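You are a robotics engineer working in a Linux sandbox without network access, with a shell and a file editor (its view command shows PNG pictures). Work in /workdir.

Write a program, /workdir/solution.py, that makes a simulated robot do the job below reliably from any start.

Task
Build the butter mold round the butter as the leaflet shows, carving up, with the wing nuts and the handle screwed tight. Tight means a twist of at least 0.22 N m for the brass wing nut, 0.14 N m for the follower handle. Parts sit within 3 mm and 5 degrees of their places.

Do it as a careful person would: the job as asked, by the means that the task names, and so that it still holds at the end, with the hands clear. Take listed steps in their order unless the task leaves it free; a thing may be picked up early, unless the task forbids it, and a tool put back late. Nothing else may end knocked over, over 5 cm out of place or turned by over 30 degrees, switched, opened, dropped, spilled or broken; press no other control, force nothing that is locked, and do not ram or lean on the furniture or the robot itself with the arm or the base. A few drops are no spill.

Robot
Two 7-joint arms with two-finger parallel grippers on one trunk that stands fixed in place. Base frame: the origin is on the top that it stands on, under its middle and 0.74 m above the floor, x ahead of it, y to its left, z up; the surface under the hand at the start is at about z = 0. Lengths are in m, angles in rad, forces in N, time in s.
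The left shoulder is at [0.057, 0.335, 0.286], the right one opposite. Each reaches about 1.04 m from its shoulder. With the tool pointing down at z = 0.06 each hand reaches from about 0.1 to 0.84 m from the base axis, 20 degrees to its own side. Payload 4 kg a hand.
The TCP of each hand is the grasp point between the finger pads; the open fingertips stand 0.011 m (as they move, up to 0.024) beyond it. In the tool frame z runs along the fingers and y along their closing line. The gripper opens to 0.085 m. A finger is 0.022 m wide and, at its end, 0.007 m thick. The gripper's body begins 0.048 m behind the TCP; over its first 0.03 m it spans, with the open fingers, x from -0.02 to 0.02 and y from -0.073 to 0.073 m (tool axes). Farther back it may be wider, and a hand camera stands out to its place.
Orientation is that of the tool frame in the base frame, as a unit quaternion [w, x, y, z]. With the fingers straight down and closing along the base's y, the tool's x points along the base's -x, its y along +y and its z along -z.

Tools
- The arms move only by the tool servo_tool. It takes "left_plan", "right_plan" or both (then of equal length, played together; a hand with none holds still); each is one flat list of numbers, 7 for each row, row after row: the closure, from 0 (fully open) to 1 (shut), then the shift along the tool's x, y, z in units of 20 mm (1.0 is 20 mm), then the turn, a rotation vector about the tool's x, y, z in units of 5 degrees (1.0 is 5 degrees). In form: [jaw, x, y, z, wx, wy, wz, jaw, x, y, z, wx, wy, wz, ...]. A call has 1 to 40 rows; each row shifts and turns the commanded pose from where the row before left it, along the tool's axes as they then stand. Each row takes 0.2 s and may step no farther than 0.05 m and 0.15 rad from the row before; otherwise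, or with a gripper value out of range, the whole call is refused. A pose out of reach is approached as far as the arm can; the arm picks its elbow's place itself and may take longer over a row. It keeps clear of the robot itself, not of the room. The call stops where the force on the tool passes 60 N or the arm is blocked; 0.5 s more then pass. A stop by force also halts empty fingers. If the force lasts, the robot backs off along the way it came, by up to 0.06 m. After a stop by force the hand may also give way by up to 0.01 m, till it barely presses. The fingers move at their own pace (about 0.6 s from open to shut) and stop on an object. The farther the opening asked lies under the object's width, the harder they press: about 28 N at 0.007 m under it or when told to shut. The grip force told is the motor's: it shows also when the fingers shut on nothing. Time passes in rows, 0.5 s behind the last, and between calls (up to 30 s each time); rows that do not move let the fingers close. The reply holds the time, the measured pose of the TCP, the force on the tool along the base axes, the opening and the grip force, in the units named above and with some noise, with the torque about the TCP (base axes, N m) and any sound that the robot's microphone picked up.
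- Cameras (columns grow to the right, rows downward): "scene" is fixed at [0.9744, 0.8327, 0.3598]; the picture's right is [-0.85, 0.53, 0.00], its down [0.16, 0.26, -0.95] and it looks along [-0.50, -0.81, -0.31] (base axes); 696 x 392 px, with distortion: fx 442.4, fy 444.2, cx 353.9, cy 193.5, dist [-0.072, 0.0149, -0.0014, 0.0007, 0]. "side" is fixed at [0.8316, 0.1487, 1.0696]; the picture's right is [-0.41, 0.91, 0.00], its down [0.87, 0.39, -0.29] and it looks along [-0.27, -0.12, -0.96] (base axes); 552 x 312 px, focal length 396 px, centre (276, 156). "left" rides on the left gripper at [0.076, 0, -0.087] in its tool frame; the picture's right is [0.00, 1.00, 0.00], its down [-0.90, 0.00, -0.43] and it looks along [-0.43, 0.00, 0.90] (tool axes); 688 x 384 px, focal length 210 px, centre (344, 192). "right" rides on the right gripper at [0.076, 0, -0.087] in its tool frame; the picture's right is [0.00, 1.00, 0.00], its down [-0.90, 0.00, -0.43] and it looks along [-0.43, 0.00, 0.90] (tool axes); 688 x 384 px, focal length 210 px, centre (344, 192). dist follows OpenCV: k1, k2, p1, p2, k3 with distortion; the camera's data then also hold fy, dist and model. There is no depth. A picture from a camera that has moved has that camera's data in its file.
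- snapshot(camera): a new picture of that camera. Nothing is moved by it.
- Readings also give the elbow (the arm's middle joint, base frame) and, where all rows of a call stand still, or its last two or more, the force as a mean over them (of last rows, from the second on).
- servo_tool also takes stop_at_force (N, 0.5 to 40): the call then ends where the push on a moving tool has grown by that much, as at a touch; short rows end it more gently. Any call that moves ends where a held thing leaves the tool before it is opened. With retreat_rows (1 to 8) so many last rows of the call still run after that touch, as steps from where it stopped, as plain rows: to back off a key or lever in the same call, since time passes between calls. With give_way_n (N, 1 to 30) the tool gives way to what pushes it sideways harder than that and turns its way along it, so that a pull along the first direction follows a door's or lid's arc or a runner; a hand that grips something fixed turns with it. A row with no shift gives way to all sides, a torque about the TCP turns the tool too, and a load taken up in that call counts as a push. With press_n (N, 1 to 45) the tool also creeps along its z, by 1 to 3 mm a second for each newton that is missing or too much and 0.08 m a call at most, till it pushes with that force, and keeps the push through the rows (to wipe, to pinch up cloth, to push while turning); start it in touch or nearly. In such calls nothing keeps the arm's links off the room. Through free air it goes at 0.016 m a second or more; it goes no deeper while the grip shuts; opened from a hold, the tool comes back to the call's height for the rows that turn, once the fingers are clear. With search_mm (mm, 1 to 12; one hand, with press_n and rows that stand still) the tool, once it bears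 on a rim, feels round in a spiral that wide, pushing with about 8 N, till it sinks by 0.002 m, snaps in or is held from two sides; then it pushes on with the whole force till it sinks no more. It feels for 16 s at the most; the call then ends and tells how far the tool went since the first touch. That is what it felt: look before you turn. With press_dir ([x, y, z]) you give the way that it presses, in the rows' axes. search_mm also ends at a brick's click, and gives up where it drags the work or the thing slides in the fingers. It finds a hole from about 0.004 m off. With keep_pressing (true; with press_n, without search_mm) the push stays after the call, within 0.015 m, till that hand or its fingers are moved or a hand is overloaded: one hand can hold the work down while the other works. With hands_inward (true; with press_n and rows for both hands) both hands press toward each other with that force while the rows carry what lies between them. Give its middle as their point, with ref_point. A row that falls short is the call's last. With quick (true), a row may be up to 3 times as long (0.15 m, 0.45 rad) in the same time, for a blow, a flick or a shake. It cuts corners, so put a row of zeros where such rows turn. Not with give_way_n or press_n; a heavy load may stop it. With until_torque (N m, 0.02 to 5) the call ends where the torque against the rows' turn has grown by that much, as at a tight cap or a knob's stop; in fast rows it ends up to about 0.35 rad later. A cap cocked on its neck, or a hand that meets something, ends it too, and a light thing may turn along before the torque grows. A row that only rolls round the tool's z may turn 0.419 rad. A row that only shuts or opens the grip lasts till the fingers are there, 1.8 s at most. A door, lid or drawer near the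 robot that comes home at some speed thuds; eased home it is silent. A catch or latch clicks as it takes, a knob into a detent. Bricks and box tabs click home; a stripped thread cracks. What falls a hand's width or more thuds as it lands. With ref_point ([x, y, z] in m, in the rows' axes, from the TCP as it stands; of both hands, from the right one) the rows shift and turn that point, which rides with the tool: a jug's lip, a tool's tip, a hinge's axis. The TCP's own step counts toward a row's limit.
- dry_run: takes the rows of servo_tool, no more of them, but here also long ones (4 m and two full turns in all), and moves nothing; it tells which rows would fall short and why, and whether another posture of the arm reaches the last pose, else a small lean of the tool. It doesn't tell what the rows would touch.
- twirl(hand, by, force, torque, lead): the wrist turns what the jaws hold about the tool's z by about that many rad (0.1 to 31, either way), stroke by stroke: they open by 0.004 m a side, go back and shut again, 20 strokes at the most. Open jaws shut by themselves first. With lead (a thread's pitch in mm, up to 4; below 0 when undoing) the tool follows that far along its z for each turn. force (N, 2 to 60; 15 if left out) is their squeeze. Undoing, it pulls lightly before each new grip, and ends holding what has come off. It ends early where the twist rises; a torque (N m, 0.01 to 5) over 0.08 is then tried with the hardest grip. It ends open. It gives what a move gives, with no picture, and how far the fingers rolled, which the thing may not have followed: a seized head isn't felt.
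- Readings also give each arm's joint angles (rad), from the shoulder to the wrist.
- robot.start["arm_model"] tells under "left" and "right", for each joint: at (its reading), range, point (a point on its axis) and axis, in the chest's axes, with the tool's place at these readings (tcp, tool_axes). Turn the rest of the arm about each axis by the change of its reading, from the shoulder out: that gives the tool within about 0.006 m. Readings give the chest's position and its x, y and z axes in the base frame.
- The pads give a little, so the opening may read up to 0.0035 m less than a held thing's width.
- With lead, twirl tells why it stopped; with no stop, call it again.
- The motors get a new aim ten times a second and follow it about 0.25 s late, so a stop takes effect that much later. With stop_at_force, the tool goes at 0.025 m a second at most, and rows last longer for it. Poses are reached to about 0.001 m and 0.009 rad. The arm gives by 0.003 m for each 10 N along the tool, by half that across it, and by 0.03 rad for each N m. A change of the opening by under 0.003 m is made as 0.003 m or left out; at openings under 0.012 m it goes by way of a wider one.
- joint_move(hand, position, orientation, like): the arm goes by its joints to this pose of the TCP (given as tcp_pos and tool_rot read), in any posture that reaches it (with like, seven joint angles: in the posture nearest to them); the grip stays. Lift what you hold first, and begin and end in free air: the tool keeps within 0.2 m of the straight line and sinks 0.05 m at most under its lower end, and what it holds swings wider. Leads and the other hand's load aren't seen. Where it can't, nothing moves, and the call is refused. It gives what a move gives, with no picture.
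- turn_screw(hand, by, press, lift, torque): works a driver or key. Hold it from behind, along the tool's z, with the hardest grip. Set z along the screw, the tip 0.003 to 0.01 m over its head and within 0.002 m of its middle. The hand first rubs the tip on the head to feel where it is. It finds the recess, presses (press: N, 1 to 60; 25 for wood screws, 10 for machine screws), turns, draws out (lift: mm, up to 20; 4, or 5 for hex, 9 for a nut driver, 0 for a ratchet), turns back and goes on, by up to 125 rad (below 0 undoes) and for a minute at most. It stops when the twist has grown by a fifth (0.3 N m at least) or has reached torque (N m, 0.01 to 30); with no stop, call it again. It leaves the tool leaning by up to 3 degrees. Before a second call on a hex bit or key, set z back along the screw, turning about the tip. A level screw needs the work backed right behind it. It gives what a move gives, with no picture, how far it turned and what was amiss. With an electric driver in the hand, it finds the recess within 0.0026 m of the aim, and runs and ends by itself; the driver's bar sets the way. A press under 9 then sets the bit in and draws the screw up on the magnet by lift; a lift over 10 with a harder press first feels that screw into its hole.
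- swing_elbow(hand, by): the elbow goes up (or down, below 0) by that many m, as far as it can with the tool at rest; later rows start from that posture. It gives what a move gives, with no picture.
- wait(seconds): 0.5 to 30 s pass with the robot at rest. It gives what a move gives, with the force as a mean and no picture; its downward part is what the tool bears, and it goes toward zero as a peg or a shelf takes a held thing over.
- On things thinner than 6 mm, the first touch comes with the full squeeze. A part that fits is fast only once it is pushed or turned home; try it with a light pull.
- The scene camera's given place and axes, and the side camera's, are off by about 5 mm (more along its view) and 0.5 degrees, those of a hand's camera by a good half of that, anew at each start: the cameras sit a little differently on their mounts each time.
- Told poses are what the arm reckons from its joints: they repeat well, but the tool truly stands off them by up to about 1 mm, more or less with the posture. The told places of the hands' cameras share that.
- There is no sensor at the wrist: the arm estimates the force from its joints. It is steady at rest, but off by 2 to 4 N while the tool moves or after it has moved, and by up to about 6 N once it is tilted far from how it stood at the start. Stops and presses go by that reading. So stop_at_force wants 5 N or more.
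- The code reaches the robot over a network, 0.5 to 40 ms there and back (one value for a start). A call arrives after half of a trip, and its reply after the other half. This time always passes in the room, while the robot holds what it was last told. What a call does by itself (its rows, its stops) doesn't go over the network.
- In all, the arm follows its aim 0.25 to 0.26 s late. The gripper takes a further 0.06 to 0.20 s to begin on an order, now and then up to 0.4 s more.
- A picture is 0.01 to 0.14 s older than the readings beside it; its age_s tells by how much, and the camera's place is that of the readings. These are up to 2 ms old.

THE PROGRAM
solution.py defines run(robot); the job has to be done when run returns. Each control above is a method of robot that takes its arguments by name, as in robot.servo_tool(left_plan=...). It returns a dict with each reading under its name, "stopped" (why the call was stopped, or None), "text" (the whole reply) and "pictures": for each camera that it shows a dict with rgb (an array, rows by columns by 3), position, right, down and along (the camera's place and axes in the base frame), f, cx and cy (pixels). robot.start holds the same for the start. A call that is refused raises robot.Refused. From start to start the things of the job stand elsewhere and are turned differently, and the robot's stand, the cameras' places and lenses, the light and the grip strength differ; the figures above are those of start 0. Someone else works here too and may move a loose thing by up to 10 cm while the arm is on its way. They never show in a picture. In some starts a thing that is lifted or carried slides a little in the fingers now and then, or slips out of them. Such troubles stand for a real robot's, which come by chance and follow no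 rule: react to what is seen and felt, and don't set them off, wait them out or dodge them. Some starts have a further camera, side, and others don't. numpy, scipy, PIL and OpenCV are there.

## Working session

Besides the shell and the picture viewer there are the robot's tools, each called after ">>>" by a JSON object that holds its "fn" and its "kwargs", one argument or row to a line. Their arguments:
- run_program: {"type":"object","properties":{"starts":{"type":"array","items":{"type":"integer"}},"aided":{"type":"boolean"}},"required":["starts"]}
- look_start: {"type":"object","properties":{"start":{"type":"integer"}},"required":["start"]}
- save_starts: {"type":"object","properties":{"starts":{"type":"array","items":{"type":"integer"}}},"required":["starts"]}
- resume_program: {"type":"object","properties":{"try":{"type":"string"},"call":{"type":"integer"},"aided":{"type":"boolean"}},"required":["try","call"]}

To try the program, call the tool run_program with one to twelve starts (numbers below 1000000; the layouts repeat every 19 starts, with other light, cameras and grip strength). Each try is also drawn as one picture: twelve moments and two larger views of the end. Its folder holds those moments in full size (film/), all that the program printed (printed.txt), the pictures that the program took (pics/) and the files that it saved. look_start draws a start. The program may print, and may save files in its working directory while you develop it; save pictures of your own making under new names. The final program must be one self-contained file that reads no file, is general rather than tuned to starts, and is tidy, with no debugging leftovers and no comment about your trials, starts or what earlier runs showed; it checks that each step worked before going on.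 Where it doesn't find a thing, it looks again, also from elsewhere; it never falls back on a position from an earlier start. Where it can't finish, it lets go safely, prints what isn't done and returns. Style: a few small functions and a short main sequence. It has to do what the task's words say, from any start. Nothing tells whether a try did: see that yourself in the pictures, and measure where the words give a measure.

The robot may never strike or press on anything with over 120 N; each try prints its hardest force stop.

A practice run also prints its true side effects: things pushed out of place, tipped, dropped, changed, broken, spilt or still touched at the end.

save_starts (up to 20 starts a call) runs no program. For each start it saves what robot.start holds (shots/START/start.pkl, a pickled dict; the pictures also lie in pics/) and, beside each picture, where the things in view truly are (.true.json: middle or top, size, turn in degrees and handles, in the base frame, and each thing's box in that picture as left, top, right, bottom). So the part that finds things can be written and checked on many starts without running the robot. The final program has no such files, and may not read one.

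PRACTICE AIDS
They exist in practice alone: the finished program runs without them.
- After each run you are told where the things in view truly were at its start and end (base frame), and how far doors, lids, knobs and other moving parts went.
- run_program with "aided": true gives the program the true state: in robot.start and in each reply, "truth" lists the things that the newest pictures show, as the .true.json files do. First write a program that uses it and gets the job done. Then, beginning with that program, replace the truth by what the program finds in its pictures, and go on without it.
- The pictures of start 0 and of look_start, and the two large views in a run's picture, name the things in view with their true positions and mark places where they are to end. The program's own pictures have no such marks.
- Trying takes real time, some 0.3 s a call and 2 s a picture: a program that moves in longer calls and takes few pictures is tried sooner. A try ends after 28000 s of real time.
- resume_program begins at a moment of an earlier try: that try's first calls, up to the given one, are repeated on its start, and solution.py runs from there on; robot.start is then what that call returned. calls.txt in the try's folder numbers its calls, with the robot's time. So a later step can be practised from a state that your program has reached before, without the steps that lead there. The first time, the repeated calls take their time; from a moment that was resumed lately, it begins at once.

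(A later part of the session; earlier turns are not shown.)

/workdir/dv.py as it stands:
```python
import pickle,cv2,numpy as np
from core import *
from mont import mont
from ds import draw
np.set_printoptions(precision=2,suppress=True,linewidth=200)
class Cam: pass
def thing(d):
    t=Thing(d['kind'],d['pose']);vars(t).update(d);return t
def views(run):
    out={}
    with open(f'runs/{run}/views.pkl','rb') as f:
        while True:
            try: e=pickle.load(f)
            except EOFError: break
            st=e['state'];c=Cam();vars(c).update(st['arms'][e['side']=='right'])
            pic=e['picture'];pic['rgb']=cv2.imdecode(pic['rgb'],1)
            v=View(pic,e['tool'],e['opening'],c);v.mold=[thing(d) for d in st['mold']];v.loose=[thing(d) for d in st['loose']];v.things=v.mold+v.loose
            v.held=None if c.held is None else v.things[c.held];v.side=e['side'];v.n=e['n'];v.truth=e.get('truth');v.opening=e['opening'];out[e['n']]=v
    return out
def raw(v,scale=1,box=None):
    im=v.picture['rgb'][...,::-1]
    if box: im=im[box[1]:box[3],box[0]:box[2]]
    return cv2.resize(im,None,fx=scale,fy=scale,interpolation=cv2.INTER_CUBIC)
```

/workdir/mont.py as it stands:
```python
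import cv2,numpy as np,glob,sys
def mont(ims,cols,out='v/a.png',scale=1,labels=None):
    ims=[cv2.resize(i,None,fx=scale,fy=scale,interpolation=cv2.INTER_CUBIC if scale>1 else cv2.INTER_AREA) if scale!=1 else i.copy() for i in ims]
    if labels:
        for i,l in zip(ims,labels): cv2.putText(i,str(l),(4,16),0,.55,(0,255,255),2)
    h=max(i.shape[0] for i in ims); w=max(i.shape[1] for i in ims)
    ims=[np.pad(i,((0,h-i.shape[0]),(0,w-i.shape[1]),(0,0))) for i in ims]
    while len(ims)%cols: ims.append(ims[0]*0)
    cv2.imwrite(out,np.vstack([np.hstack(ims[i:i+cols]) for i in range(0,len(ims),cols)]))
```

```bash
cd /workdir && cat src/d_bench.py; cat dev.py; cat at.py; cat lg.py; cat tv.py
```

```text
# ---------------------------------------------------------------- knowing where things are

PARTS = {"plate": 1, "butter": 1, "side board": 2, "end board": 2, "yoke": 2, "follower": 1, "handle": 1, "wing nut": 2}
TABLE = (280, 730, -620, 620)
TRAY_FLOOR, ON_SUPPORTS = 4, 12
IN_PLACE = .45
DRAGS = [frame(x, y) for x, y in [(5, 0), (-5, 0), (0, 3), (0, -3)]]


def around(point, reach):
    return point[0] - reach, point[0] + reach, point[1] - reach, point[1] + reach


class Bench:
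    """The arms, the loose things and the mold as far as it is built."""

    def __init__(self, robot):
        self.arms = [Arm(robot, "left"), Arm(robot, "right")]
        self.loose, self.mold, self.faults, self.failed_grips, self.blanks = [], [], [], [], []
        self.surveys = 0

    @property
    def things(self):
        return self.mold + self.loose

    @property
    def base(self):
        return self.mold[0]

    @property
    def headroom(self):
        """The height above which the hands may travel."""
        return 15 + max([STUD_TOP] + [apply(t.pose, t.shape.points)[:, 2].max() for t in self.mold])

    def built(self, kind):
        return [thing for thing in self.mold if thing.kind == kind]

    def arm_for(self, thing):
        return self.arms[int(thing.middle[1] < self.base.middle[1])]

    def floor(self, point):
        """The height of the tray's floor or the table under a point."""
        trays = [thing for thing in self.loose if thing.kind == "tray"]
        return TRAY_FLOOR * any((abs(apply(inv(t.pose), point)) < t.shape.high)[:2].all() for t in trays)

    def clearance(self, shape, pose, ignore):
        """The gap between a shape at a pose and the table or anything known on it."""
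        points = apply(pose, shape.points)
        gaps = [points[:, 2].min()]
        for thing in self.things:
            if thing is not ignore and apart(thing.pose, pose) < 400:
                gaps.append(thing.shape.distance(apply(inv(thing.pose), points)).min())
                gaps.append(shape.distance(apply(inv(pose) @ thing.pose, thing.shape.points)).min())
        return min(gaps)

    def withdraw(self, arm):
        rest = tool_at(480, 450 * arm.sign, 250, 180 - 40 * arm.sign)
        if apart(arm.aim, rest) > 5:
            arm.travel(rest, self.headroom)

    def look_from(self, arm, pose):
        self.withdraw(self.arms[arm is self.arms[0]])
        while self.clearance(hand_shape(85), pose, arm.held) < 25:
            pose = raised(pose, 15)
        arm.travel(pose, self.headroom)
        return arm.look()

    def circle(self, arm, point, distance, turns):
        """Pictures of a point from several sides."""
        middle = arm.outward(frame(*point)) + 180
        return [self.look_from(arm, arm.facing(point, distance, middle + turn, tilt))
                for turn, tilt in zip(turns, itertools.cycle((-20, 8)))]

    def survey(self):
        """Pictures of the whole table, each time from somewhat other places."""
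        dx, dy, yaw = [(0, 0, 180), (30, 70, 215), (10, -50, 145)][self.surveys % 3]
        self.surveys += 1
        views = []
        for arm in self.arms:
            arm.set_opening(85)
            own = [self.look_from(arm, tool_at(x + dx, (y + dy) * arm.sign, 210, yaw, -10))
                   for x, y in [(370, 400), (520, 400), (520, 150), (370, 150)]]
            arm.table_hue = table_hue(own)
            views += own
        return views

    def set_up(self):
        """Finds the base, calibrates both cameras on it, then finds the other things."""
        for _ in range(3):
            views = self.survey()
            self.mold = search("base", views, (330, 700, -250, 250), [], 1)
            if self.mold and all(self.calibrated(arm) for arm in self.arms[::-1]):
                return self.take_stock(views)
        raise Trouble("the base is not to be seen")

    def calibrated(self, arm):
        views = self.circle(arm, apply(self.base.pose, (0, 0, 30)), 255, (-125, -45, 45, 125))
        arm.mount = arm.told_mount
        calibrate(arm, self.base, views)
        log("calibrated", to_twist(inv(arm.told_mount) @ arm.mount), to_twist(self.base.pose), [round(agreement(self.mold, [view], []), 2) for view in views])
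        return all(agreement(self.mold, [view], []) > IN_PLACE for view in views)

    def take_stock(self, views):
        self.loose = []
        for kind, number in {"tray": 2, **PARTS}.items():
            number -= len(self.built(kind))
            if number:
                self.loose += sorted(search(kind, views, TABLE, self.things, number + 2), key=self.doubt)[:number]

    def doubt(self, thing):
        """What lies off the trays, or where a close look has shown nothing, is less likely to be a part."""
        blanks = sum(apart(thing.pose, pose) < 20 for pose in self.blanks)
        return (1 + blanks + (not self.floor(thing.middle))) / thing.score

    def mold_agrees(self, views, nudges=DRAGS):
        """Follows the base, which slides easily, with all that is on it."""
        was = self.base.pose
        shift(self.mold, frame(*was[:2, 3], 0, heading(was[:, 0])) @ inv(was))
        score = refit(self.mold, views, self.things, (2, 2, .3, .02, .02, 2), self.base.pose, nudges)
        log("mold", to_twist(inv(was) @ self.base.pose), score)
        return score > IN_PLACE

    def find_mold(self, arm):
        """Looks for a mold that is no longer where it was."""
        for distance in (330, 400):
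            views = self.circle(arm, self.base.middle, distance, (-80, 0, 80))
            moves = [inv(self.base.pose) @ pose for pose in candidates("base", views, around(self.base.middle, 150), [], 6)]
            if self.mold_agrees(views, [move @ frame(yaw=180 * (move[0, 0] < 0)) for move in moves]):
                return
        raise Trouble("the mold is not to be seen")

    def rest_level(self, thing):
        """Sets a thing's height to that of the surface it rests on, which is known better than it is seen."""
        bottom = apply(thing.pose, thing.shape.points)[:, 2].min()
        level = min((self.floor(thing.middle), ON_SUPPORTS), key=lambda height: abs(height - bottom))
        if abs(level - bottom) < 3.5 and thing.kind != "yoke":
            thing.pose = raised(thing.pose, level - bottom)

    def confirm(self, thing):
        """Looks closely at a loose thing from two sides; false if it is not there."""
        arm = self.arm_for(thing)
        arm.set_opening(85)
        views = self.circle(arm, thing.middle, 130 + .6 * max(thing.shape.high - thing.shape.low), (-55, 55))
        others = [other for other in self.things if other is not thing]
        for found in search(thing.kind, views, around(thing.middle, 30), others, 1, [thing.pose]):
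            thing.pose = found.pose
            self.rest_level(thing)
            return agreement([thing], views, others) > .35
        return False

    def find(self, kind):
        """The nearest loose thing of that kind, upright if there is one."""
        for _ in range(4):
            thing = min((t for t in self.loose if t.kind == kind), default=None,
                        key=lambda t: (not t.upright, apart(t.pose, self.base.pose)))
            if thing and self.confirm(thing):
                return thing
            self.blanks += [thing.pose] if thing else []
            views = self.survey()
            if not self.mold_agrees(views):
                self.find_mold(self.arms[0])
            self.take_stock(views)
        raise Trouble(f"no {kind} is to be seen")
# ---------------------------------------------------------------- DEV ONLY
import pickle, base64, traceback, zlib
np.set_printoptions(precision=2, suppress=True, linewidth=220)
_N = [0, 0]; _VIEWS = []; _B = [None]; _T = [None]
def log(*a):
    with open("log.txt", "a") as f:
        print(_N[0], '%d' % _N[1], *[round(float(x), 2) if isinstance(x, (float, np.floating)) else x for x in a], file=f)
class _Robot:
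    def __init__(s, r): s.r = r; s.start = r.start; s.Refused = r.Refused
    def __getattr__(s, name):
        def f(**k):
            out = getattr(s.r, name)(**k); _N[0] += 1; _N[1] = out.get('t', _N[1])
            side = k.get("hand") or ("left" if "left_plan" in k else "right" if "right_plan" in k else None)
            with open("calls.log", "a") as fh:
                print(_N[0], name, {a: (len(b) // 7 if "plan" in a else b) for a, b in k.items()}, file=fh, end=" ")
                if side and side + "_tcp_pos" in out:
                    print("p", np.array(out[side + "_tcp_pos"]) * 1000, "F", out[side + "_force"], "T", out[side + "_torque"], "w", round(out[side + "_grip_width"] * 1000, 1), out[side + "_finger_force"],
                          "q7", out[side + "_joint angles"][6], "STOP " + str(out["stopped"]) if out["stopped"] else "", file=fh, end="")
                print(file=fh)
            if name == "snapshot": _T[0] = out.get("truth")
            with open("texts.log", "a") as fh: print("==", _N[0], name, "\n", out.get("text"), file=fh)
            return out
        return f
def _state(b):
    return dict(n=_N[0], arms=[{k: v for k, v in vars(a).items() if k not in ("robot", "reading", "held", "grip")} | {"held": b.things.index(a.held) if a.held else None} for a in b.arms],
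                loose=[dict(vars(t)) for t in b.loose], mold=[dict(vars(t)) for t in b.mold], rest={k: v for k, v in vars(b).items() if k not in ("arms", "loose", "mold")})
def _thing(d):
    t = Thing(d["kind"], d["pose"]); vars(t).update(d); return t
def _restore(b, st):
    b.loose, b.mold = [list(map(_thing, st[k])) for k in ("loose", "mold")]; vars(b).update(st["rest"]); _N[0] = st["n"]
    for a, d in zip(b.arms, st["arms"]):
        vars(a).update(d); a.held = None if d["held"] is None else b.things[d["held"]]
_look = Arm.look
def _logged_look(self):
    v = _look(self)
    pic = dict(v.picture); pic["rgb"] = cv2.imencode(".png", pic["rgb"])[1]
    with open("views.pkl", "ab") as f: pickle.dump(dict(n=_N[0], side=self.side, picture=pic, tool=v.tool, opening=self.opening, state=_state(_B[0]), truth=_T[0]), f)
    return v
Arm.look = _logged_look
RESUME = None
def run(robot):
    robot = _Robot(robot)
    if "pictures" not in robot.start or "left" not in robot.start["pictures"] or RESUME:
        robot.start = dict(robot.start); robot.start["pictures"] = {s: dict(position=np.zeros(3), right=[1, 0, 0], down=[0, 1, 0], along=[0, 0, 1]) for s in ("left", "right")}
        if "left_tcp_pos" not in robot.start: robot.start.update({k: v for k, v in robot.r.wait(seconds=.5).items() if k != "pictures"}); extra = 1
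        else: extra = 0
    bench = _B[0] = Bench(robot); first = 0
    if RESUME:
        first, st = pickle.loads(zlib.decompress(base64.b64decode(RESUME))); _restore(bench, st); _N[0] += extra
    STEPS = [lambda b: b.set_up()] + [lambda b, s=s: do(b, s) for s in LEAFLET]
    try:
        for i in range(first, min(len(STEPS), LAST)):
            log("STEP", i); pickle.dump((i, _state(bench)), open(f"state{i}.pkl", "wb"))
            STEPS[i](bench)
        log("STEP", i + 1); pickle.dump((i + 1, _state(bench)), open(f"state{i + 1}.pkl", "wb"))
    except Exception as e:
        log(traceback.format_exc()); print("FAILED", repr(e))
    if LAST > 12:
        free_hands(bench)
        for arm in bench.arms: bench.withdraw(arm)
    print(bench.faults)
LAST = 99
import sys,re
rows=[]
for l in open(f'runs/{sys.argv[1]}/log.txt'):
    m=re.match(r'\d+ \d+ +at (\S+) (\S+) (\S+) (\S+)',l)
    if m: rows.append(tuple(map(float,m.groups())))
    elif rows and 'STEP' in l or rows and 'SETBACK' in l:
        free=[r[1] for r in rows[:-20]]
        print(len(rows),'steps, bias %.2f'%(sum(free)/max(1,len(free))),' '.join('%d:%.2f/%.2f'%r[:3] for r in rows[-int(sys.argv[2]) if len(sys.argv)>2 else -14:]));rows=[]
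import sys,re
run=sys.argv[1];a=int(sys.argv[2]) if len(sys.argv)>2 else 0;b=int(sys.argv[3]) if len(sys.argv)>3 else 1e9
skip=sys.argv[4].split(',') if len(sys.argv)>4 else ['trials']
for l in open(f'runs/{run}/log.txt'):
    m=re.match(r'(\d+) (\d+) ',l)
    if m and a<=int(m[1])<=b and not any(k in l for k in skip): print(re.sub(r' +',' ',l).replace('[ ','[').replace('np.float64','').rstrip()[:190])
"""tv.py RUN from to kinds: truth of parts in the mold frame at each view (only when changed)"""
from dv import *
import sys
V=views(sys.argv[1]);a,b=int(sys.argv[2]),int(sys.argv[3]);kinds=sys.argv[4].split(',');last=None
for n,v in V.items():
    if a<=n<=b and v.truth:
        base=[t for t in v.truth if t['name']=='mold base']
        if not base: continue
        b_=base[0];Bp=frame(*np.array(b_['centre'][:2])*1000,0,b_['yaw'])
        s=sorted((t['name'],[round(c*1000) for c in t['centre']],apply(inv(Bp),np.array(t['centre'])*1000).round(1).tolist(),t['yaw'],t['tilt']) for t in v.truth if any(k in t['name'] for k in kinds) and np.linalg.norm(np.array(t['centre'][:2])-b_['centre'][:2])<.11)
        if s!=last: print(n,[round(c*1000) for c in b_['centre'][:2]],b_['yaw'],*s)
        last=s
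```

```bash
cd /workdir && python at.py 023_start10 70; ls runs; cat t_tight.py; nproc; free -g
```

```text
122 steps, bias -0.11 1176:-0.23/0.00 1199:0.03/0.14 1213:-0.14/0.00 1235:-0.12/0.00 1258:-0.09/0.02 1280:-0.08/0.04 1303:-0.17/0.00 1326:-0.12/0.00 1348:-0.10/0.02 1371:-0.11/0.01 1393:-0.15/0.00 1416:-0.07/0.04 1438:-0.01/0.11 1458:-0.09/0.02 1480:-0.03/0.08 1503:-0.19/0.00 1525:-0.16/0.00 1548:-0.05/0.06 1570:-0.12/0.00 1593:-0.17/0.00 1616:-0.14/0.00 1638:-0.19/0.00 1661:-0.21/0.00 1683:-0.14/0.00 1706:-0.08/0.04 1729:-0.11/0.01 1751:-0.19/0.00 1774:-0.03/0.09 1796:-0.08/0.04 1818:-0.14/0.00 1841:-0.19/0.00 1864:-0.13/0.00 1886:-0.10/0.02 1909:-0.03/0.09 1931:-0.24/0.00 1953:-0.11/0.01 1976:-0.14/0.00 1999:-0.06/0.06 2021:-0.09/0.02 2044:-0.04/0.07 2066:-0.21/0.00 2089:-0.03/0.09 2111:-0.17/0.00 2134:-0.17/0.00 2156:-0.08/0.04 2179:0.08/0.19 2185:0.17/0.25 2186:0.08/0.24 2188:0.06/0.24 2189:0.12/0.24 2190:0.04/0.24 2191:0.08/0.24 2193:0.31/0.27 2194:0.11/0.27 2195:0.14/0.27 2197:0.12/0.28 2198:0.10/0.28 2199:0.04/0.28 2200:0.05/0.28 2202:0.10/0.29 2203:0.11/0.29 2204:0.10/0.29 2206:0.12/0.29 2207:0.27/0.30 2208:0.22/0.32 2209:0.28/0.33 2211:0.35/0.34 2212:0.29/0.35 2213:0.22/0.36 2215:0.21/0.37
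106 steps, bias -0.09 809:0.06/0.13 824:-0.21/0.00 846:-0.19/0.00 869:-0.11/0.00 892:-0.10/0.00 914:-0.22/0.00 937:-0.07/0.01 959:-0.27/0.00 982:-0.03/0.06 1004:-0.08/0.00 1027:0.00/0.08 1050:-0.10/0.00 1072:-0.10/0.00 1095:-0.02/0.06 1117:-0.24/0.00 1140:-0.09/0.00 1162:-0.14/0.00 1185:0.09/0.14 1198:-0.06/0.14 1211:-0.13/0.00 1234:-0.11/0.00 1256:0.00/0.08 1279:0.01/0.09 1300:-0.01/0.07 1323:-0.06/0.02 1345:0.03/0.11 1364:-0.05/0.02 1387:-0.16/0.00 1410:-0.07/0.01 1432:-0.22/0.00 1455:-0.11/0.00 1477:-0.04/0.04 1500:-0.15/0.00 1523:-0.11/0.00 1545:-0.12/0.00 1568:-0.14/0.00 1590:-0.15/0.00 1613:-0.05/0.03 1635:-0.08/0.00 1658:-0.08/0.00 1681:-0.14/0.00 1703:0.00/0.08 1726:-0.20/0.00 1748:-0.04/0.04 1771:-0.16/0.00 1794:-0.03/0.06 1816:-0.27/0.00 1839:-0.09/0.00 1861:-0.13/0.00 1884:-0.16/0.00 1906:0.04/0.12 1923:-0.19/0.00 1945:-0.17/0.00 1968:-0.11/0.00 1990:-0.08/0.01 2013:-0.01/0.08 2035:-0.16/0.00 2058:-0.06/0.02 2081:-0.05/0.04 2103:-0.03/0.06 2126:-0.09/0.00 2148:0.05/0.14 2162:-0.08/0.01 2185:0.00/0.09 2207:0.34/0.31 2208:0.34/0.35 2210:0.18/0.33 2211:0.29/0.35 2212:0.25/0.35 2214:0.25/0.36
139 steps, bias -0.12 596:-0.02/0.09 601:-0.08/0.09 605:0.01/0.14 606:-0.11/0.07 613:-0.10/0.01 624:-0.12/0.00 635:-0.21/0.00 645:-0.17/0.00 656:-0.11/0.00 667:-0.05/0.07 674:-0.01/0.13 676:-0.14/0.00 686:-0.14/0.00 697:-0.07/0.04 706:-0.13/0.00 717:-0.06/0.05 725:-0.20/0.00 735:-0.06/0.05 743:-0.16/0.00 754:-0.11/0.00 765:-0.16/0.00 776:-0.12/0.00 786:-0.21/0.00 797:-0.05/0.07 804:-0.05/0.07 811:-0.11/0.00 822:-0.09/0.01 832:-0.13/0.00 843:-0.08/0.03 853:-0.22/0.00 864:-0.10/0.01 875:0.01/0.12 877:-0.16/0.00 888:-0.04/0.07 895:-0.13/0.00 906:-0.11/0.00 917:-0.17/0.00 927:-0.06/0.05 935:-0.15/0.00 946:-0.26/0.00 957:-0.04/0.07 964:-0.16/0.00 974:-0.19/0.00 985:-0.09/0.03 995:0.02/0.14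 996:-0.26/0.00 1007:-0.25/0.00 1017:-0.05/0.07 1024:-0.22/0.00 1035:-0.22/0.00 1046:-0.19/0.00 1056:-0.09/0.03 1066:0.07/0.17 1067:0.06/0.17 1068:-0.05/0.16 1068:0.01/0.16 1069:0.10/0.17 1069:-0.01/0.17 1070:0.06/0.17 1071:0.08/0.18 1071:0.12/0.19 1072:0.04/0.19 1072:-0.05/0.19 1073:0.04/0.19 1074:0.13/0.21 1074:0.18/0.22 1075:-0.05/0.22 1076:0.14/0.23 1076:-0.01/0.23 1077:-0.13/0.22
002_start0
003_start0
004_start0
005_start0
006_start0
007_start1
007_start10
007_start2
007_start3
007_start4
007_start5
007_start6
007_start7
007_start8
007_start9
008_start1
009_start1
010_start1
011_start1
012_start1
013_start1
014_start1
015_start1
016_start1
017_start18
017_start9
018_start18
019_start18
020_start18
021_start18
022_start10
022_start2
023_start10
import numpy as np
rng=np.random.default_rng(0)
def est(samples,k):
    angles,readings=np.transpose(samples)
    ramps=k*np.maximum(angles-angles[-1]+np.arange(90)[:,None],0)
    return ramps[(readings-ramps).var(1).argmin(),-1]
def sim(target,k,snug,coarse,fine,need):
    kt=k*rng.uniform(.75,1.3);b=rng.normal(-.04,.04);a=0;S=[(-99,0)]*3;n=0;E=[0]*need;e=0;wob=rng.uniform(0,6.28)
    while min(E[-need:])<target:
        st=max(fine,coarse-1.0*E[-1])/k;a+=st
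        rho=np.exp(-st/2.5);e=rho*e+np.sqrt(1-rho**2)*rng.normal(0,.08)
        S.append((a,b+.02*np.sin(np.radians(a%180*2)+wob)+e+kt*max(0,a-snug)));E.append(est(S,k));n+=1
    return kt*max(0,a-snug),n
for name,k,snug,opts in (('nut',.0062,2200,[(.3,.14,.04,2),(.28,.14,.04,3)]),('handle',.0135,1100,[(.2,.14,.04,2),(.22,.14,.04,2),(.19,.14,.035,3),(.25,.14,.04,1)])):
    for target,coarse,fine,need in opts:
        R=np.array([sim(target,k,snug+rng.uniform(0,100),coarse,fine,need) for _ in range(1000)])
        print(name,target,coarse,fine,need,np.percentile(R[:,0],[0,.5,2,50,98,99.5,100]).round(2),R[:,1].mean().round(),(R[:,0]<.1).mean())
2
               total        used        free      shared  buff/cache   available
Mem:               3           0           3           0           0           3
Swap:              0           0           0
```

```bash
cd /workdir && grep -l twirl runs/*/calls.log; grep -A3 -h "twirl" runs/*/texts.log | cut -c1-600 | head -40; ls runs/023_start10; cat runs/023_start10/printed.txt | tail -20
```

```text
calls.log
calls.txt
film
film.png
log.txt
pics
printed.txt
solution.py
state10.pkl
state11.pkl
state12.pkl
state13.pkl
state9.pkl
texts.log
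views.pkl
[]
```

```bash
cd /workdir && for r in 013_start1 014_start1 015_start1 016_start1 021_start18; do echo == $r; tail -32 runs/$r/log.txt | cut -c1-150; done
```

```text
== 013_start1
254 stroke 5 180 [ 0.2  0.3 -4.4] [1.2 1.8 5. ] [-0.04 -0.04  0.09] 3.8
257 stroke 6 180 [-0.2  0.6 -5.3] [0.4 2.8 7. ] [-0.25 -0.31  0.02] 3.8
260 stroke 7 180 [ 0.1  0.5 -6.1] [0.  2.2 3.6] [ 0.06 -0.3   0.05] 3.8
263 stroke 8 180 [-0.4  0.2 -7.2] [-2.   2.7  2.4] [-0.09 -0.22 -0.05] 3.8
266 stroke 9 24.47 [-0.5  0.2 -7.6] [ 0.8 -1.2 -1.1] [ 0.05  0.05 -0.06] 3.8
271    twist [ 0.08 -0.01 -0.05  0.01  0.01] 0.01 3.8
272 stroke 9 180 [ 0.3  1.  -7.9] [-2.6  1.2  0.4] [ 0.27 -0.47  0.  ] 3.8
275 stroke 10 180 [ 0.1  0.5 -5.8] [0.  2.  5.5] [0.1  0.07 0.02] 3.8
278 stroke 11 179.75 [ 0.3  0.5 -6.5] [-1.  -0.6 -0.7] [ 0.12 -0.29  0.14] 3.8
283    twist [0.32 0.17 0.08 0.22 0.07] 0.17 3.8
288    twist [0.26 0.25 0.24 0.36 0.1 ] 0.24 3.8
293    twist [0.37 0.28 0.29 0.09 0.25] 0.26 3.8
298    twist [0.53 0.37 0.39 0.17 0.32] 0.36 3.8
302 placed wing nut [ 1.29  0.81  0.21 -0.02 -0.01 -0.16] 0.55
302 STEP 10
308 lying [546.71 235.43  11.35] [-0.77 -0.23  0.6   0.58  0.15  0.8  -0.27  0.96  0.02] 0.58 0.66 2.06 3.53 73.87 [-0.43  1.09 -0.9   1.3   0.41  1.2
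309 gap 0.26
310 width 26.9 [0.7 2.4 7.8]
311 Traceback (most recent call last):
  File "solution.py", line 913, in run
    STEPS[i](bench)
    ~~~~~~~~^^^^^^^
  File "solution.py", line 1019, in <lambda>
    lambda b: stand_up(b, "wing nut", (570, 310)),
              ~~~~~~~~^^^^^^^^^^^^^^^^^^^^^^^^^^^
  File "solution.py", line 998, in stand_up
    arm.move(raised(arm.aim, 40))
    ~~~~~~~~^^^^^^^^^^^^^^^^^^^^^
  File "solution.py", line 600, in move
    raise Trouble(f"the {self.side} arm was held up")
<run_path>.Trouble: the left arm was held up

== 014_start1
220 STEP 9
226 lying [546.84 235.45  11.  ] [-0.77 -0.13  0.63  0.62  0.13  0.78 -0.18  0.98 -0.02] 0.69 0.58 -0.16 1.45 72.32 [ 0.13  0.76  0.06  1.53 -0.21  0.
227 gap -0.08
229 width 34.7 [-0.5  1.6  3.4]
232 down [557.92 310.47  24.63 177.21  60.     0.  ] 1.38 [570.   310.     6.69  15.31  17.59  75.83]
233 dry {'stopped': None, 'text': 'left hand would fall short: row 12 (row 12: joint 4 at its end (1 is at the shoulder); short by 0.007 m and 0.122 r
234 [-0.81  1.8  -1.22  2.49  3.03  1.65 -1.64] [-1.8 -0.5 -0.8] [ 1.03 -1.24 -0.34  0.08  0.16 -0.09]
237 gap 2.17
239 Traceback (most recent call last):
  File "solution.py", line 913, in run
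    STEPS[i](bench)
    ~~~~~~~~^^^^^^^
  File "solution.py", line 1023, in <lambda>
    lambda b: stand_up(b, "wing nut", (570, 310)),
              ~~~~~~~~^^^^^^^^^^^^^^^^^^^^^^^^^^^
  File "solution.py", line 1018, in stand_up
    arm.move(arm.aim @ frame(z=-25), raised(arm.aim @ frame(z=-35), 40))
    ~~~~~~~~^^^^^^^^^^^^^^^^^^^^^^^^^^^^^^^^^^^^^^^^^^^^^^^^^^^^^^^^^^^^
  File "solution.py", line 600, in move
    raise Trouble(f"the {self.side} arm was held up")
<run_path>.Trouble: the left arm was held up

== 015_start1
14 vert True [460. 250. 200. 170.   0.   0.] q [ 0.28  0.35  0.12  1.8  -0.04  0.99  0.03] elbow [199. 295. 681.] err 0.73 0.16
15   down False [460. 250.  90. 110.  60.  -0.] q [-1.2   1.25 -1.09  2.2   0.    0.2   1.72] elbow [196. 704. 422.] err 5.59 3.87
16   back False [451.38 277.51 113.01 112.31  58.06  -1.16] q [-1.21  1.24 -1.1   2.2   0.    0.23  1.71] elbow [193. 704. 427.] err 32.74 1.25
17 vert True [460. 250. 200. 170.   0.   0.] q [ 0.28  0.35  0.12  1.8  -0.05  0.99  0.03] elbow [199. 296. 681.] err 1.14 0.55
18   down False [460. 250.  90. 135.  60.   0.] q [-0.93  0.82 -1.05  2.53 -0.26 -0.47  1.14] elbow [235. 577. 578.] err 29.4 18.24
19   back False [439.95 264.41 144.42 144.67  44.37   0.31] q [-1.12  1.08 -1.48  2.53 -0.98 -0.66  1.88] elbow [210. 667. 489.] err 12.51 0.58
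20 vert True [600. 300. 200. 170.   0.   0.] q [-0.49  0.95 -1.24  1.29 -2.25 -1.47  2.65] elbow [355. 497. 535.] err 1.0 0.42
21   pick True [600. 300.  90.  60. -25.   0.] q [ 0.44  0.73  0.22  1.67 -2.69 -0.69 -1.66] elbow [318. 216. 598.] err 1.43 0.31
22 vert True [600. 300. 200. 170.   0.   0.] q [-0.5   1.02 -1.36  1.29 -2.16 -1.54  2.6 ] elbow [366. 510. 512.] err 0.92 0.46
23   pick True [600. 300.  90.  20. -25.   0.] q [ 0.28  0.62  0.15  1.92 -2.62 -0.26 -1.01] elbow [297. 266. 628.] err 1.0 0.34
24 vert True [600. 300. 200. 170.   0.   0.] q [-0.5   1.02 -1.37  1.29 -2.14 -1.55  2.59] elbow [367. 511. 510.] err 0.93 0.42
25   pick True [600. 300.  90. -10. -25.   0.] q [-0.18  0.63 -0.29  1.95 -2.56 -0.18 -0.39] elbow [300. 380. 627.] err 1.1 0.14
26 vert True [600. 300. 200. 170.   0.   0.] q [-0.51  1.04 -1.4   1.29 -2.13 -1.57  2.59] elbow [369. 513. 506.] err 1.17 0.46
27   pick True [ 600.  300.   90. -100.  -25.    0.] q [-0.67  1.19 -1.18  1.33 -2.49 -1.19  1.37] elbow [358. 580. 447.] err 0.62 0.46
28 vert True [600. 300. 200. 170.   0.   0.] q [-0.5   1.03 -1.4   1.29 -2.13 -1.57  2.58] elbow [369. 512. 506.] err 1.09 0.42
29   pick True [600. 300.  90. -60. -25.   0.] q [-0.74  0.98 -1.01  1.69 -2.49 -0.67  0.65] elbow [310. 570. 525.] err 0.41 0.28
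30 vert True [600. 300. 200. 170.   0.   0.] q [-0.5   1.04 -1.41  1.29 -2.12 -1.58  2.58] elbow [371. 513. 503.] err 0.88 0.47
31   pick True [600. 300.  90. -30. -25.   0.] q [-0.53  0.75 -0.68  1.88 -2.45 -0.33 -0.02] elbow [302. 479. 596.] err 1.09 0.3
32 vert True [400. 420. 200. 170.   0.   0.] q [-1.15  0.98 -1.75  1.94 -2.17 -1.51  2.5 ] elbow [189. 652. 524.] err 0.59 0.36
33   pick True [400. 420.  90.  60. -25.   0.] q [ 0.62  0.5   0.72  2.4  -2.68 -0.13 -1.51] elbow [231. 215. 653.] err 1.51 0.23
34 vert True [400. 420. 200. 170.   0.   0.] q [-1.12  1.07 -1.83  1.95 -2.12 -1.61  2.43] elbow [206. 667. 492.] err 0.82 0.61
35   pick True [400. 420.  90.  20. -25.   0.] q [-0.97  0.66 -1.08  2.53 -1.24 -0.7  -2.04] elbow [195. 545. 622.] err 0.86 0.34
36 vert True [400. 420. 200. 170.   0.   0.] q [-0.51  0.26 -0.3   1.96  0.09  0.95  0.34] elbow [148. 386. 694.] err 1.0 0.21
37   pick True [400. 420.  90. -10. -25.   0.] q [-0.59  0.4  -0.13  2.49 -2.01  0.23 -0.5 ] elbow [192. 425. 674.] err 0.95 0.25
38 vert True [400. 420. 200. 170.   0.   0.] q [-0.56  0.26 -0.37  1.96  0.12  0.95  0.31] elbow [147. 392. 693.] err 0.64 0.49
39   pick True [ 400.  420.   90. -100.  -25.    0.] q [-0.62  0.63 -0.1   1.91 -0.34  0.93 -0.62] elbow [257. 477. 627.] err 1.1 0.15
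40 vert True [400. 420. 200. 170.   0.   0.] q [-0.57  0.26 -0.38  1.96  0.12  0.94  0.3 ] elbow [146. 393. 693.] err 1.16 0.29
41   pick True [400. 420.  90. -60. -25.   0.] q [-0.72  0.52 -0.1   2.17 -0.7   0.63 -0.85] elbow [213. 470. 652.] err 1.32 0.3
42 vert True [400. 420. 200. 170.   0.   0.] q [-0.57  0.26 -0.38  1.96  0.12  0.94  0.31] elbow [146. 392. 693.] err 1.12 0.16
43   pick True [400. 420.  90. -30. -25.   0.] q [-0.84  0.46 -0.3   2.38 -1.13  0.28 -0.95] elbow [179. 470. 665.] err 1.42 0.31
44 vert True [400. 420. 200. 170.   0.   0.] q [-0.55  0.26 -0.35  1.96  0.1   0.94  0.33] elbow [146. 389. 693.] err 1.12 0.47
44 STEP 1
== 016_start1
378 276.93
382    twist [0.63 0.4  0.42 0.39 0.31] 0.43 31.5
382 []
383 284.93
387    twist [0.33 0.37 0.38 0.45 0.21] 0.35 31.1
387 []
388 292.93
392    twist [0.33 0.34 0.41 0.29 0.38] 0.35 31.5
392 []
393 300.93
397    twist [0.34 0.19 0.33 0.26 0.18] 0.26 31.1
397 []
398 -57.63
402    twist [0.41 0.19 0.22 0.25 0.34] 0.28 31.1
402 []
404 Traceback (most recent call last):
  File "solution.py", line 913, in run
    STEPS[i](bench)
    ~~~~~~~~^^^^^^^
  File "solution.py", line 1023, in <lambda>
    lambda b: screw_on(b, "handle", lambda: b.built("follower")[0].pose @ frame(z=16), 10, .24, 1),
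              ~~~~~~~~^^^^^^^^^^^^^^^^^^^^^^^^^^^^^^^^^^^^^^^^^^^^^^^^^^^^^^^^^^^^^^^^^^^^^^^^^^^^
  File "solution.py", line 971, in screw_on
    let_go(bench, arm, grip, arm.tool @ arm.grip)
    ~~~~~~^^^^^^^^^^^^^^^^^^^^^^^^^^^^^^^^^^^^^^^
  File "solution.py", line 825, in let_go
    arm.move(raised(arm.aim, 60))
    ~~~~~~~~^^^^^^^^^^^^^^^^^^^^^
  File "solution.py", line 600, in move
    raise Trouble(f"the {self.side} arm was held up")
<run_path>.Trouble: the left arm was held up

== 021_start18tail: cannot open 'runs/021_start18/log.txt' for reading: No such file or directory
```

```bash
cd /workdir && grep STEP runs/022_start10/log.txt runs/023_start10/log.txt; ls -la --time-style=full-iso runs/022_start10 runs/023_start10 | grep -v pics; python lg.py 023_start10 697 900 " at ",best,spots | head -60
```

```text
runs/022_start10/log.txt:0 0 STEP 0
runs/022_start10/log.txt:51 88 STEP 1
runs/022_start10/log.txt:78 165 STEP 2
runs/022_start10/log.txt:105 212 STEP 3
runs/022_start10/log.txt:138 263 STEP 4
runs/022_start10/log.txt:171 320 STEP 5
runs/022_start10/log.txt:210 383 STEP 6
runs/022_start10/log.txt:243 435 STEP 7
runs/022_start10/log.txt:300 547 STEP 8
runs/022_start10/log.txt:324 589 STEP 9
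runs/022_start10/log.txt:    STEPS[i](bench)
runs/022_start10/log.txt:    STEPS = [lambda b: b.set_up()] + [lambda b, s=s: do(b, s) for s in LEAFLET]
runs/023_start10/log.txt:324 0 STEP 9
runs/023_start10/log.txt:494 816 STEP 10
runs/023_start10/log.txt:672 1065 STEP 11
runs/023_start10/log.txt:697 1111 STEP 12
runs/023_start10/log.txt:915 1405 STEP 13
runs/022_start10:
total 33056
drwxr-xr-x  4 agent agent     4096 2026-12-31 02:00:00.081669415 +0000 .
drwxr-xr-x 35 agent agent     4096 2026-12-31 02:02:14.253675074 +0000 ..
-rw-r--r--  1 agent agent    29730 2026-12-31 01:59:35.033668359 +0000 calls.log
-rw-r--r--  1 agent agent     7136 1970-01-01 00:00:00.000000000 +0000 calls.txt
drwxr-xr-x  2 agent agent     4096 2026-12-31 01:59:59.949669410 +0000 film
-rw-r--r--  1 agent agent  1686885 1970-01-01 00:00:00.000000000 +0000 film.png
-rw-r--r--  1 agent agent    11393 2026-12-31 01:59:17.121667603 +0000 log.txt
-rw-r--r--  1 agent agent      935 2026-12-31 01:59:35.033668359 +0000 printed.txt
-rw-r--r--  1 agent agent    64257 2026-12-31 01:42:08.167244553 +0000 solution.py
-rw-r--r--  1 agent agent     1184 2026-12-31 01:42:09.070107259 +0000 state0.pkl
-rw-r--r--  1 agent agent     4531 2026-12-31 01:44:52.905821733 +0000 state1.pkl
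-rw-r--r--  1 agent agent     4691 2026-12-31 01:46:43.601328279 +0000 state2.pkl
-rw-r--r--  1 agent agent     4850 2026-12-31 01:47:56.286453147 +0000 state3.pkl
-rw-r--r--  1 agent agent     4850 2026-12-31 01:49:08.046862124 +0000 state4.pkl
-rw-r--r--  1 agent agent     4853 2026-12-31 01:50:38.794738972 +0000 state5.pkl
-rw-r--r--  1 agent agent     4850 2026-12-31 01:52:20.130153773 +0000 state6.pkl
-rw-r--r--  1 agent agent     4853 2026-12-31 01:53:44.070264981 +0000 state7.pkl
-rw-r--r--  1 agent agent     5012 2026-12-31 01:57:00.618234863 +0000 state8.pkl
-rw-r--r--  1 agent agent     5015 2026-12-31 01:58:09.143959527 +0000 state9.pkl
-rw-r--r--  1 agent agent   221112 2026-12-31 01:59:35.033668359 +0000 texts.log
-rw-r--r--  1 agent agent 31709259 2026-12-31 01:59:00.289666893 +0000 views.pkl

runs/023_start10:
total 16372
drwxr-xr-x  4 agent agent     4096 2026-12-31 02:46:06.197786085 +0000 .
drwxr-xr-x 35 agent agent     4096 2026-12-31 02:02:14.253675074 +0000 ..
-rw-r--r--  1 agent agent    65365 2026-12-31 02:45:30.549784582 +0000 calls.log
-rw-r--r--  1 agent agent    20358 1970-01-01 00:00:00.000000000 +0000 calls.txt
drwxr-xr-x  2 agent agent     4096 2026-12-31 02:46:05.985786077 +0000 film
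-rw-r--r--  1 agent agent  1665056 1970-01-01 00:00:00.000000000 +0000 film.png
-rw-r--r--  1 agent agent    40181 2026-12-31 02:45:24.083828242 +0000 log.txt
-rw-r--r--  1 agent agent        3 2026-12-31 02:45:30.549784582 +0000 printed.txt
-rw-r--r--  1 agent agent    68248 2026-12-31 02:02:14.258950386 +0000 solution.py
-rw-r--r--  1 agent agent     5046 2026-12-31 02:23:57.986529644 +0000 state10.pkl
-rw-r--r--  1 agent agent     5049 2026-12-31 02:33:41.541215245 +0000 state11.pkl
-rw-r--r--  1 agent agent     5046 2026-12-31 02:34:52.071729032 +0000 state12.pkl
-rw-r--r--  1 agent agent     5046 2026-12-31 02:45:24.084624973 +0000 state13.pkl
-rw-r--r--  1 agent agent     5049 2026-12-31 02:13:44.521740750 +0000 state9.pkl
-rw-r--r--  1 agent agent   457776 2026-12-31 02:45:30.549784582 +0000 texts.log
-rw-r--r--  1 agent agent 14360905 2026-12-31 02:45:21.293784192 +0000 views.pkl
697 1111 trials [0.71 0.74 0.61 0.76 0.77]
697 1111 mold [-0.07 0.14 -0.38 -0. 0. 0.01] 0.71
697 1111 trials [0.73 0.95 0.64 0.95]
697 1111 sits follower [-1.86 -0.19 -0.33 0.03 0.12 0.15] 0.95
697 1111 STEP 12
703 1126 found handle 0.71 [403.82 395.05 17.45] 80.44 84.88
709 1139 trials [0.6 0.94]
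709 1139 pick handle [378.17 399.2 14.13 66.87 54.72 64.58] [-0.11 1.23 0.52 -4.11 -2.13 3.33] 0.94
711 1142 pick gap -0.78 [-0.13 0.06 0.78 -0.07 0.14 -0.14]
712 1143 width 53.7 21.2
716 1150 down gap 3.72 [0.24 0.78 0.18 1.66 -0.1 0.65 0.75] [0.35 0.26 0.58]
725 1164 found handle 0.82 [574.54 282.32 20.53] 138.64 84.54
731 1174 trials [0.89 0.88]
731 1174 pick handle [556.39 261.89 16.4 37.41 96.39 107.53] [0.18 -0.19 -0.97 -0.68 -0.89 1.28] 0.89
733 1178 pick gap -0.53 [0.23 0.01 0.48 0.02 -0.17 0.23]
734 1179 width 32.0 21.0
738 1190 down gap -1.02 [-0.46 1.18 -0.58 1.46 -0.56 0.84 2.17] [0.4 0.51 0.45]
747 1204 found handle 0.87 [599.63 139.72 31.49] 54.76 0.01
750 1212 trials [0.89 0.86]
750 1212 pick handle [599.72 140.35 3.81 0. -0. 54.9 ] [0.56 0.29 -0.01 -0. 0. 0.15] 0.89
752 1216 pick gap -0.27 [-0.12 -0.26 0.27 0. -0.25 -0.12]
753 1217 width 31.6 21.4
757 1226 trials [0.92 0.79 0.91 0.76 0.85 0.87]
757 1226 held [-0.21 0.04 -0.18 -0. 0.02 0. ] 0.92 31.6
757 1226 trials [0.6 0.58 0.6 0.6 0.6 ]
757 1226 mold [-0.95 -0.81 0.23 -0. -0. 0. ] 0.6
761 1233 lowered 6.76 1.56 [-0.8 2.8 4.7]
```

```bash
cd /workdir && grep -n "twist\|^[0-9]* [0-9]* [0-9.-]*$" runs/016_start1/log.txt | cut -c1-100 | head -70; tail -30 runs/023_start10/calls.log | cut -c1-220
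```

```text
19:282    twist [ 0.14  0.06 -0.04  0.11  0.05] 0.06 31.5
22:291    twist [ 0.16  0.08 -0.08 -0.02  0.07] 0.04 31.5
26:303    twist [ 0.01 -0.02  0.04  0.07 -0.04] 0.01 31.5
28:309    twist [-0.04  0.03  0.17  0.11  0.11] 0.08 31.5
31:318    twist [0.03 0.05 0.03 0.14 0.12] 0.07 31.5
34:327    twist [0.12 0.05 0.09 0.12 0.22] 0.12 31.5
35:332    twist [0.44 0.45 0.4  0.31 0.26] 0.37 31.1
37:337    twist [0.72 0.41 0.38 0.36 0.27] 0.43 31.5
40:342    twist [0.42 0.34 0.35 0.19 0.26] 0.31 31.1
43:347    twist [0.66 0.53 0.58 0.41 0.3 ] 0.5 31.5
46:352    twist [0.3  0.37 0.23 0.31 0.12] 0.27 31.1
49:357    twist [0.58 0.54 0.41 0.37 0.57] 0.49 31.1
52:362    twist [0.39 0.2  0.33 0.23 0.17] 0.26 31.5
55:367    twist [0.55 0.45 0.47 0.44 0.37] 0.46 31.1
58:372    twist [0.48 0.47 0.4  0.4  0.23] 0.4 31.5
61:377    twist [0.54 0.55 0.42 0.53 0.49] 0.51 31.1
64:382    twist [0.63 0.4  0.42 0.39 0.31] 0.43 31.5
67:387    twist [0.33 0.37 0.38 0.45 0.21] 0.35 31.1
70:392    twist [0.33 0.34 0.41 0.29 0.38] 0.35 31.5
73:397    twist [0.34 0.19 0.33 0.26 0.18] 0.26 31.1
76:402    twist [0.41 0.19 0.22 0.25 0.34] 0.28 31.1
887 servo_tool {'left_plan': 3} p [435.  -39.5 163.6] F [-1.4, 2.7, 4.5] T [0.0, -0.24, -0.26] w 31.6 21.4 q7 0.443 
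888 servo_tool {'left_plan': 2} p [434.7 -39.5 163.4] F [-2.8, 1.2, 5.5] T [-0.02, -0.3, -0.25] w 31.6 21.5 q7 0.614 
889 servo_tool {'left_plan': 2} p [434.6 -39.3 163.4] F [-1.5, 0.7, 3.8] T [0.0, -0.12, -0.05] w 31.6 22.0 q7 0.778 
890 servo_tool {'left_plan': 3} p [434.6 -39.4 163.6] F [-2.5, 3.2, 4.2] T [-0.34, -0.3, -0.22] w 31.6 21.3 q7 0.89 
891 servo_tool {'left_plan': 2} p [434.5 -39.5 163.3] F [-2.0, 1.6, 4.3] T [-0.27, -0.32, -0.22] w 31.6 21.2 q7 1.052 
892 servo_tool {'left_plan': 2} p [434.5 -39.5 163.2] F [-2.5, 3.5, 5.8] T [-0.32, -0.23, -0.19] w 31.6 21.8 q7 1.229 
893 servo_tool {'left_plan': 2} p [434.1 -39.5 163.1] F [-0.2, 0.2, 4.3] T [0.25, 0.05, -0.09] w 31.6 22.5 q7 1.384 
894 servo_tool {'left_plan': 2} p [434.1 -39.3 163. ] F [-1.7, 2.3, 4.4] T [-0.07, -0.07, 0.07] w 31.6 21.8 q7 1.539 
895 servo_tool {'left_plan': 3} p [434.3 -39.1 163. ] F [0.9, 2.1, 4.3] T [-0.15, 0.05, 0.06] w 31.6 22.0 q7 1.548 
896 servo_tool {'left_plan': 3} p [434.4 -39.2 163. ] F [1.4, 0.2, 4.5] T [0.02, 0.18, -0.05] w 31.6 21.6 q7 1.559 
897 servo_tool {'left_plan': 3} p [434.4 -39.2 163. ] F [-0.6, 1.1, 6.5] T [0.05, 0.0, 0.01] w 31.6 21.9 q7 1.559 
898 servo_tool {'left_plan': 3} p [434.4 -39.1 163. ] F [-0.7, 2.4, 5.5] T [-0.26, 0.12, 0.1] w 31.6 22.1 q7 1.578 
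899 servo_tool {'left_plan': 3} p [434.4 -39.  163.1] F [-1.8, 1.4, 4.9] T [-0.1, -0.12, -0.01] w 32.0 21.6 q7 1.59 
900 servo_tool {'left_plan': 3} p [434.3 -39.1 163. ] F [-0.3, 0.5, 5.2] T [0.06, -0.18, 0.06] w 32.0 21.8 q7 1.592 
901 servo_tool {'left_plan': 3} p [434.6 -39.1 163.5] F [-0.7, -0.1, 5.1] T [0.12, -0.1, 0.08] w 32.0 21.5 q7 1.613 
902 servo_tool {'left_plan': 3} p [434.4 -39.3 163.3] F [-2.2, 1.2, 6.0] T [0.02, -0.32, 0.12] w 32.0 20.8 q7 1.614 
903 servo_tool {'left_plan': 3} p [434.7 -39.3 163.5] F [-1.3, 1.9, 5.4] T [-0.04, -0.02, 0.04] w 32.0 22.0 q7 1.623 
904 servo_tool {'left_plan': 3} p [434.3 -39.5 163.5] F [-1.4, 3.1, 6.5] T [-0.11, 0.03, -0.05] w 32.0 21.5 q7 1.644 
905 servo_tool {'left_plan': 3} p [434.4 -39.5 163.5] F [-1.3, 2.0, 5.6] T [-0.23, 0.09, 0.04] w 32.0 22.1 q7 1.642 
906 servo_tool {'left_plan': 3} p [434.5 -39.4 163.5] F [-2.4, 2.7, 5.9] T [-0.16, -0.24, 0.13] w 32.0 22.1 q7 1.66 
907 servo_tool {'left_plan': 3} p [434.5 -39.3 163.3] F [0.0, 1.6, 4.5] T [-0.35, -0.02, 0.18] w 32.0 21.7 q7 1.665 
908 servo_tool {'left_plan': 3} p [434.5 -39.3 163.3] F [-0.8, 2.4, 4.3] T [-0.33, -0.1, -0.05] w 32.0 21.6 q7 1.679 
909 servo_tool {'left_plan': 3} p [434.5 -39.4 163.2] F [-2.8, 0.3, 3.1] T [0.0, -0.29, 0.14] w 32.0 22.3 q7 1.682 
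910 servo_tool {'left_plan': 3} p [434.5 -39.4 163.2] F [-0.7, 2.0, 5.6] T [-0.19, -0.05, -0.01] w 32.0 22.2 q7 1.695 
911 servo_tool {'left_plan': 3} p [434.4 -39.4 163.2] F [0.7, 2.2, 3.9] T [-0.47, -0.01, -0.13] w 32.0 21.8 q7 1.696 
912 servo_tool {'left_plan': 3} p [434.2 -39.4 160.9] F [0.5, 1.3, -0.4] T [-0.08, 0.13, -0.14] w 49.6 0.1 q7 1.707 
913 servo_tool {'left_plan': 2} p [434.2 -38.3 220.7] F [-1.2, 1.4, 0.4] T [-0.22, -0.02, -0.21] w 49.6 0.0 q7 1.665 
914 wait {'seconds': 0.5} 
915 snapshot {'camera': 'left'} 
916 servo_tool {'left_plan': 15} p [479.4 449.7 250. ] F [-2.0, 2.1, 1.2] T [-0.25, -0.24, -0.22] w 49.6 0.0 q7 1.587 
```

```bash
cd /workdir && sed -n 755,766p runs/023_start10/calls.log | cut -c1-200; sed -n 755,766p runs/023_start10/calls.txt; grep -n "^76[0-3] " runs/023_start10/calls.log | cut -c1-200; python - <<'E'
from dv import *
V=views('023_start10');n=max(V);print(n,[t for t in V[n].truth if 'handle' in t['name'] or 'nut' in t['name']])
E
```

```text
755 1225.1 s servo_tool
756 1226.1 s wait
757 1226.1 s snapshot
758 1230.6 s servo_tool
759 1231.6 s servo_tool
760 1232.6 s servo_tool
761 1233.6 s servo_tool
762 1234.7 s servo_tool
763 1235.8 s servo_tool
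764 1236.8 s servo_tool
765 1237.7 s servo_tool
766 1238.6 s servo_tool
436:760 servo_tool {'left_plan': 2, 'stop_at_force': 6} p [434.  -39.1 176.5] F [-1.8, 1.1, 0.6] T [-0.21, -0.25, -0.2] w 31.6 21.5 q7 -1.574 
437:761 servo_tool {'left_plan': 1, 'stop_at_force': 6} p [434.4 -39.1 170.7] F [-0.8, 2.8, 4.7] T [-0.35, -0.08, -0.22] w 31.6 21.2 q7 -1.569 
438:762 servo_tool {'left_plan': 3} p [434.4 -39.  170.6] F [-0.6, 2.5, 4.8] T [-0.33, -0.08, -0.24] w 31.6 21.9 q7 -1.569 
439:763 servo_tool {'left_plan': 2} p [434.4 -39.  170.5] F [-1.0, 2.6, 7.4] T [-0.22, -0.08, -0.1] w 31.6 21.1 q7 -1.403 
915 [{'name': 'brass wing nut', 'centre': [0.509, 0.0, 0.126], 'size': [0.036, 0.016, 0.02], 'yaw': -159.0, 'tilt': 0, 'foot_top_z': [0.116, 0.135]}, {'name': 'brass wing nut', 'centre': [0.362, -0.077, 0.126], 'size': [0.036, 0.016, 0.02], 'yaw': 4.0, 'tilt': 0, 'foot_top_z': [0.116, 0.135]}, {'name': 'follower handle', 'centre': [0.434, -0.04, 0.137], 'size': [0.032, 0.032, 0.053], 'yaw': -96.0, 'tilt': 0, 'foot_top_z': [0.11, 0.163]}]
```

```bash
cd /workdir && cat > solution.py <<'E'
import numpy as np
def yaw(robot):
    o = robot.snapshot(camera="left")
    return [(t['name'][:12], t['yaw'], round(t['centre'][2]*1000,1)) for t in o.get('truth', []) if t['name'] in ('follower handle', 'mold base') or t['name'].startswith('follower')]
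def show(tag, o):
    print(tag, round(o['t'], 1), np.round(np.array(o['left_tcp_pos'])*1000, 1), 'F', o['left_force'], 'T', o['left_torque'], 'w', o['left_grip_width'], 'q7', o['left_joint angles'][6], o['stopped'])
def roll(robot, jaw, *degs):
    return robot.servo_tool(left_plan=[x for d in degs for x in (jaw, 0, 0, 0, 0, 0, d / 5)])
def tw(robot, torque, by=31):
    o = robot.twirl(hand="left", by=by, force=20, torque=torque, lead=2)
    show('twirl', o); print('   ', [l for l in o['text'].splitlines() if ':' not in l[:22] or 'twirl' in l][:4], {k: v for k, v in o.items() if not k.startswith(('left_', 'right_', 'chest')) and k not in ('text', 'pictures', 'truth')}); print('   ', yaw(robot))
    return o
def run(robot):
    print(yaw(robot))
    o = tw(robot, .25); open('first.txt', 'w').write(o['text'])
    o = tw(robot, .25); open('second.txt', 'w').write(o['text'])
    for trial in range(3):
        roll(robot, 1, 0, 0, 0)
        show('back', roll(robot, 1, -20, -20, -20)); print('   ', yaw(robot))
        for i in range(8):
            o = roll(robot, 1, 8); print('  ', i, o['left_torque'][2], yaw(robot))
    for torque in (.2, .2, .3, .3):
        roll(robot, 1, 0, 0, 0)
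        show('back', roll(robot, 1, -20, -20, -20)); print('   ', yaw(robot))
        tw(robot, torque, 6)
E
```

```text
(no output)
```

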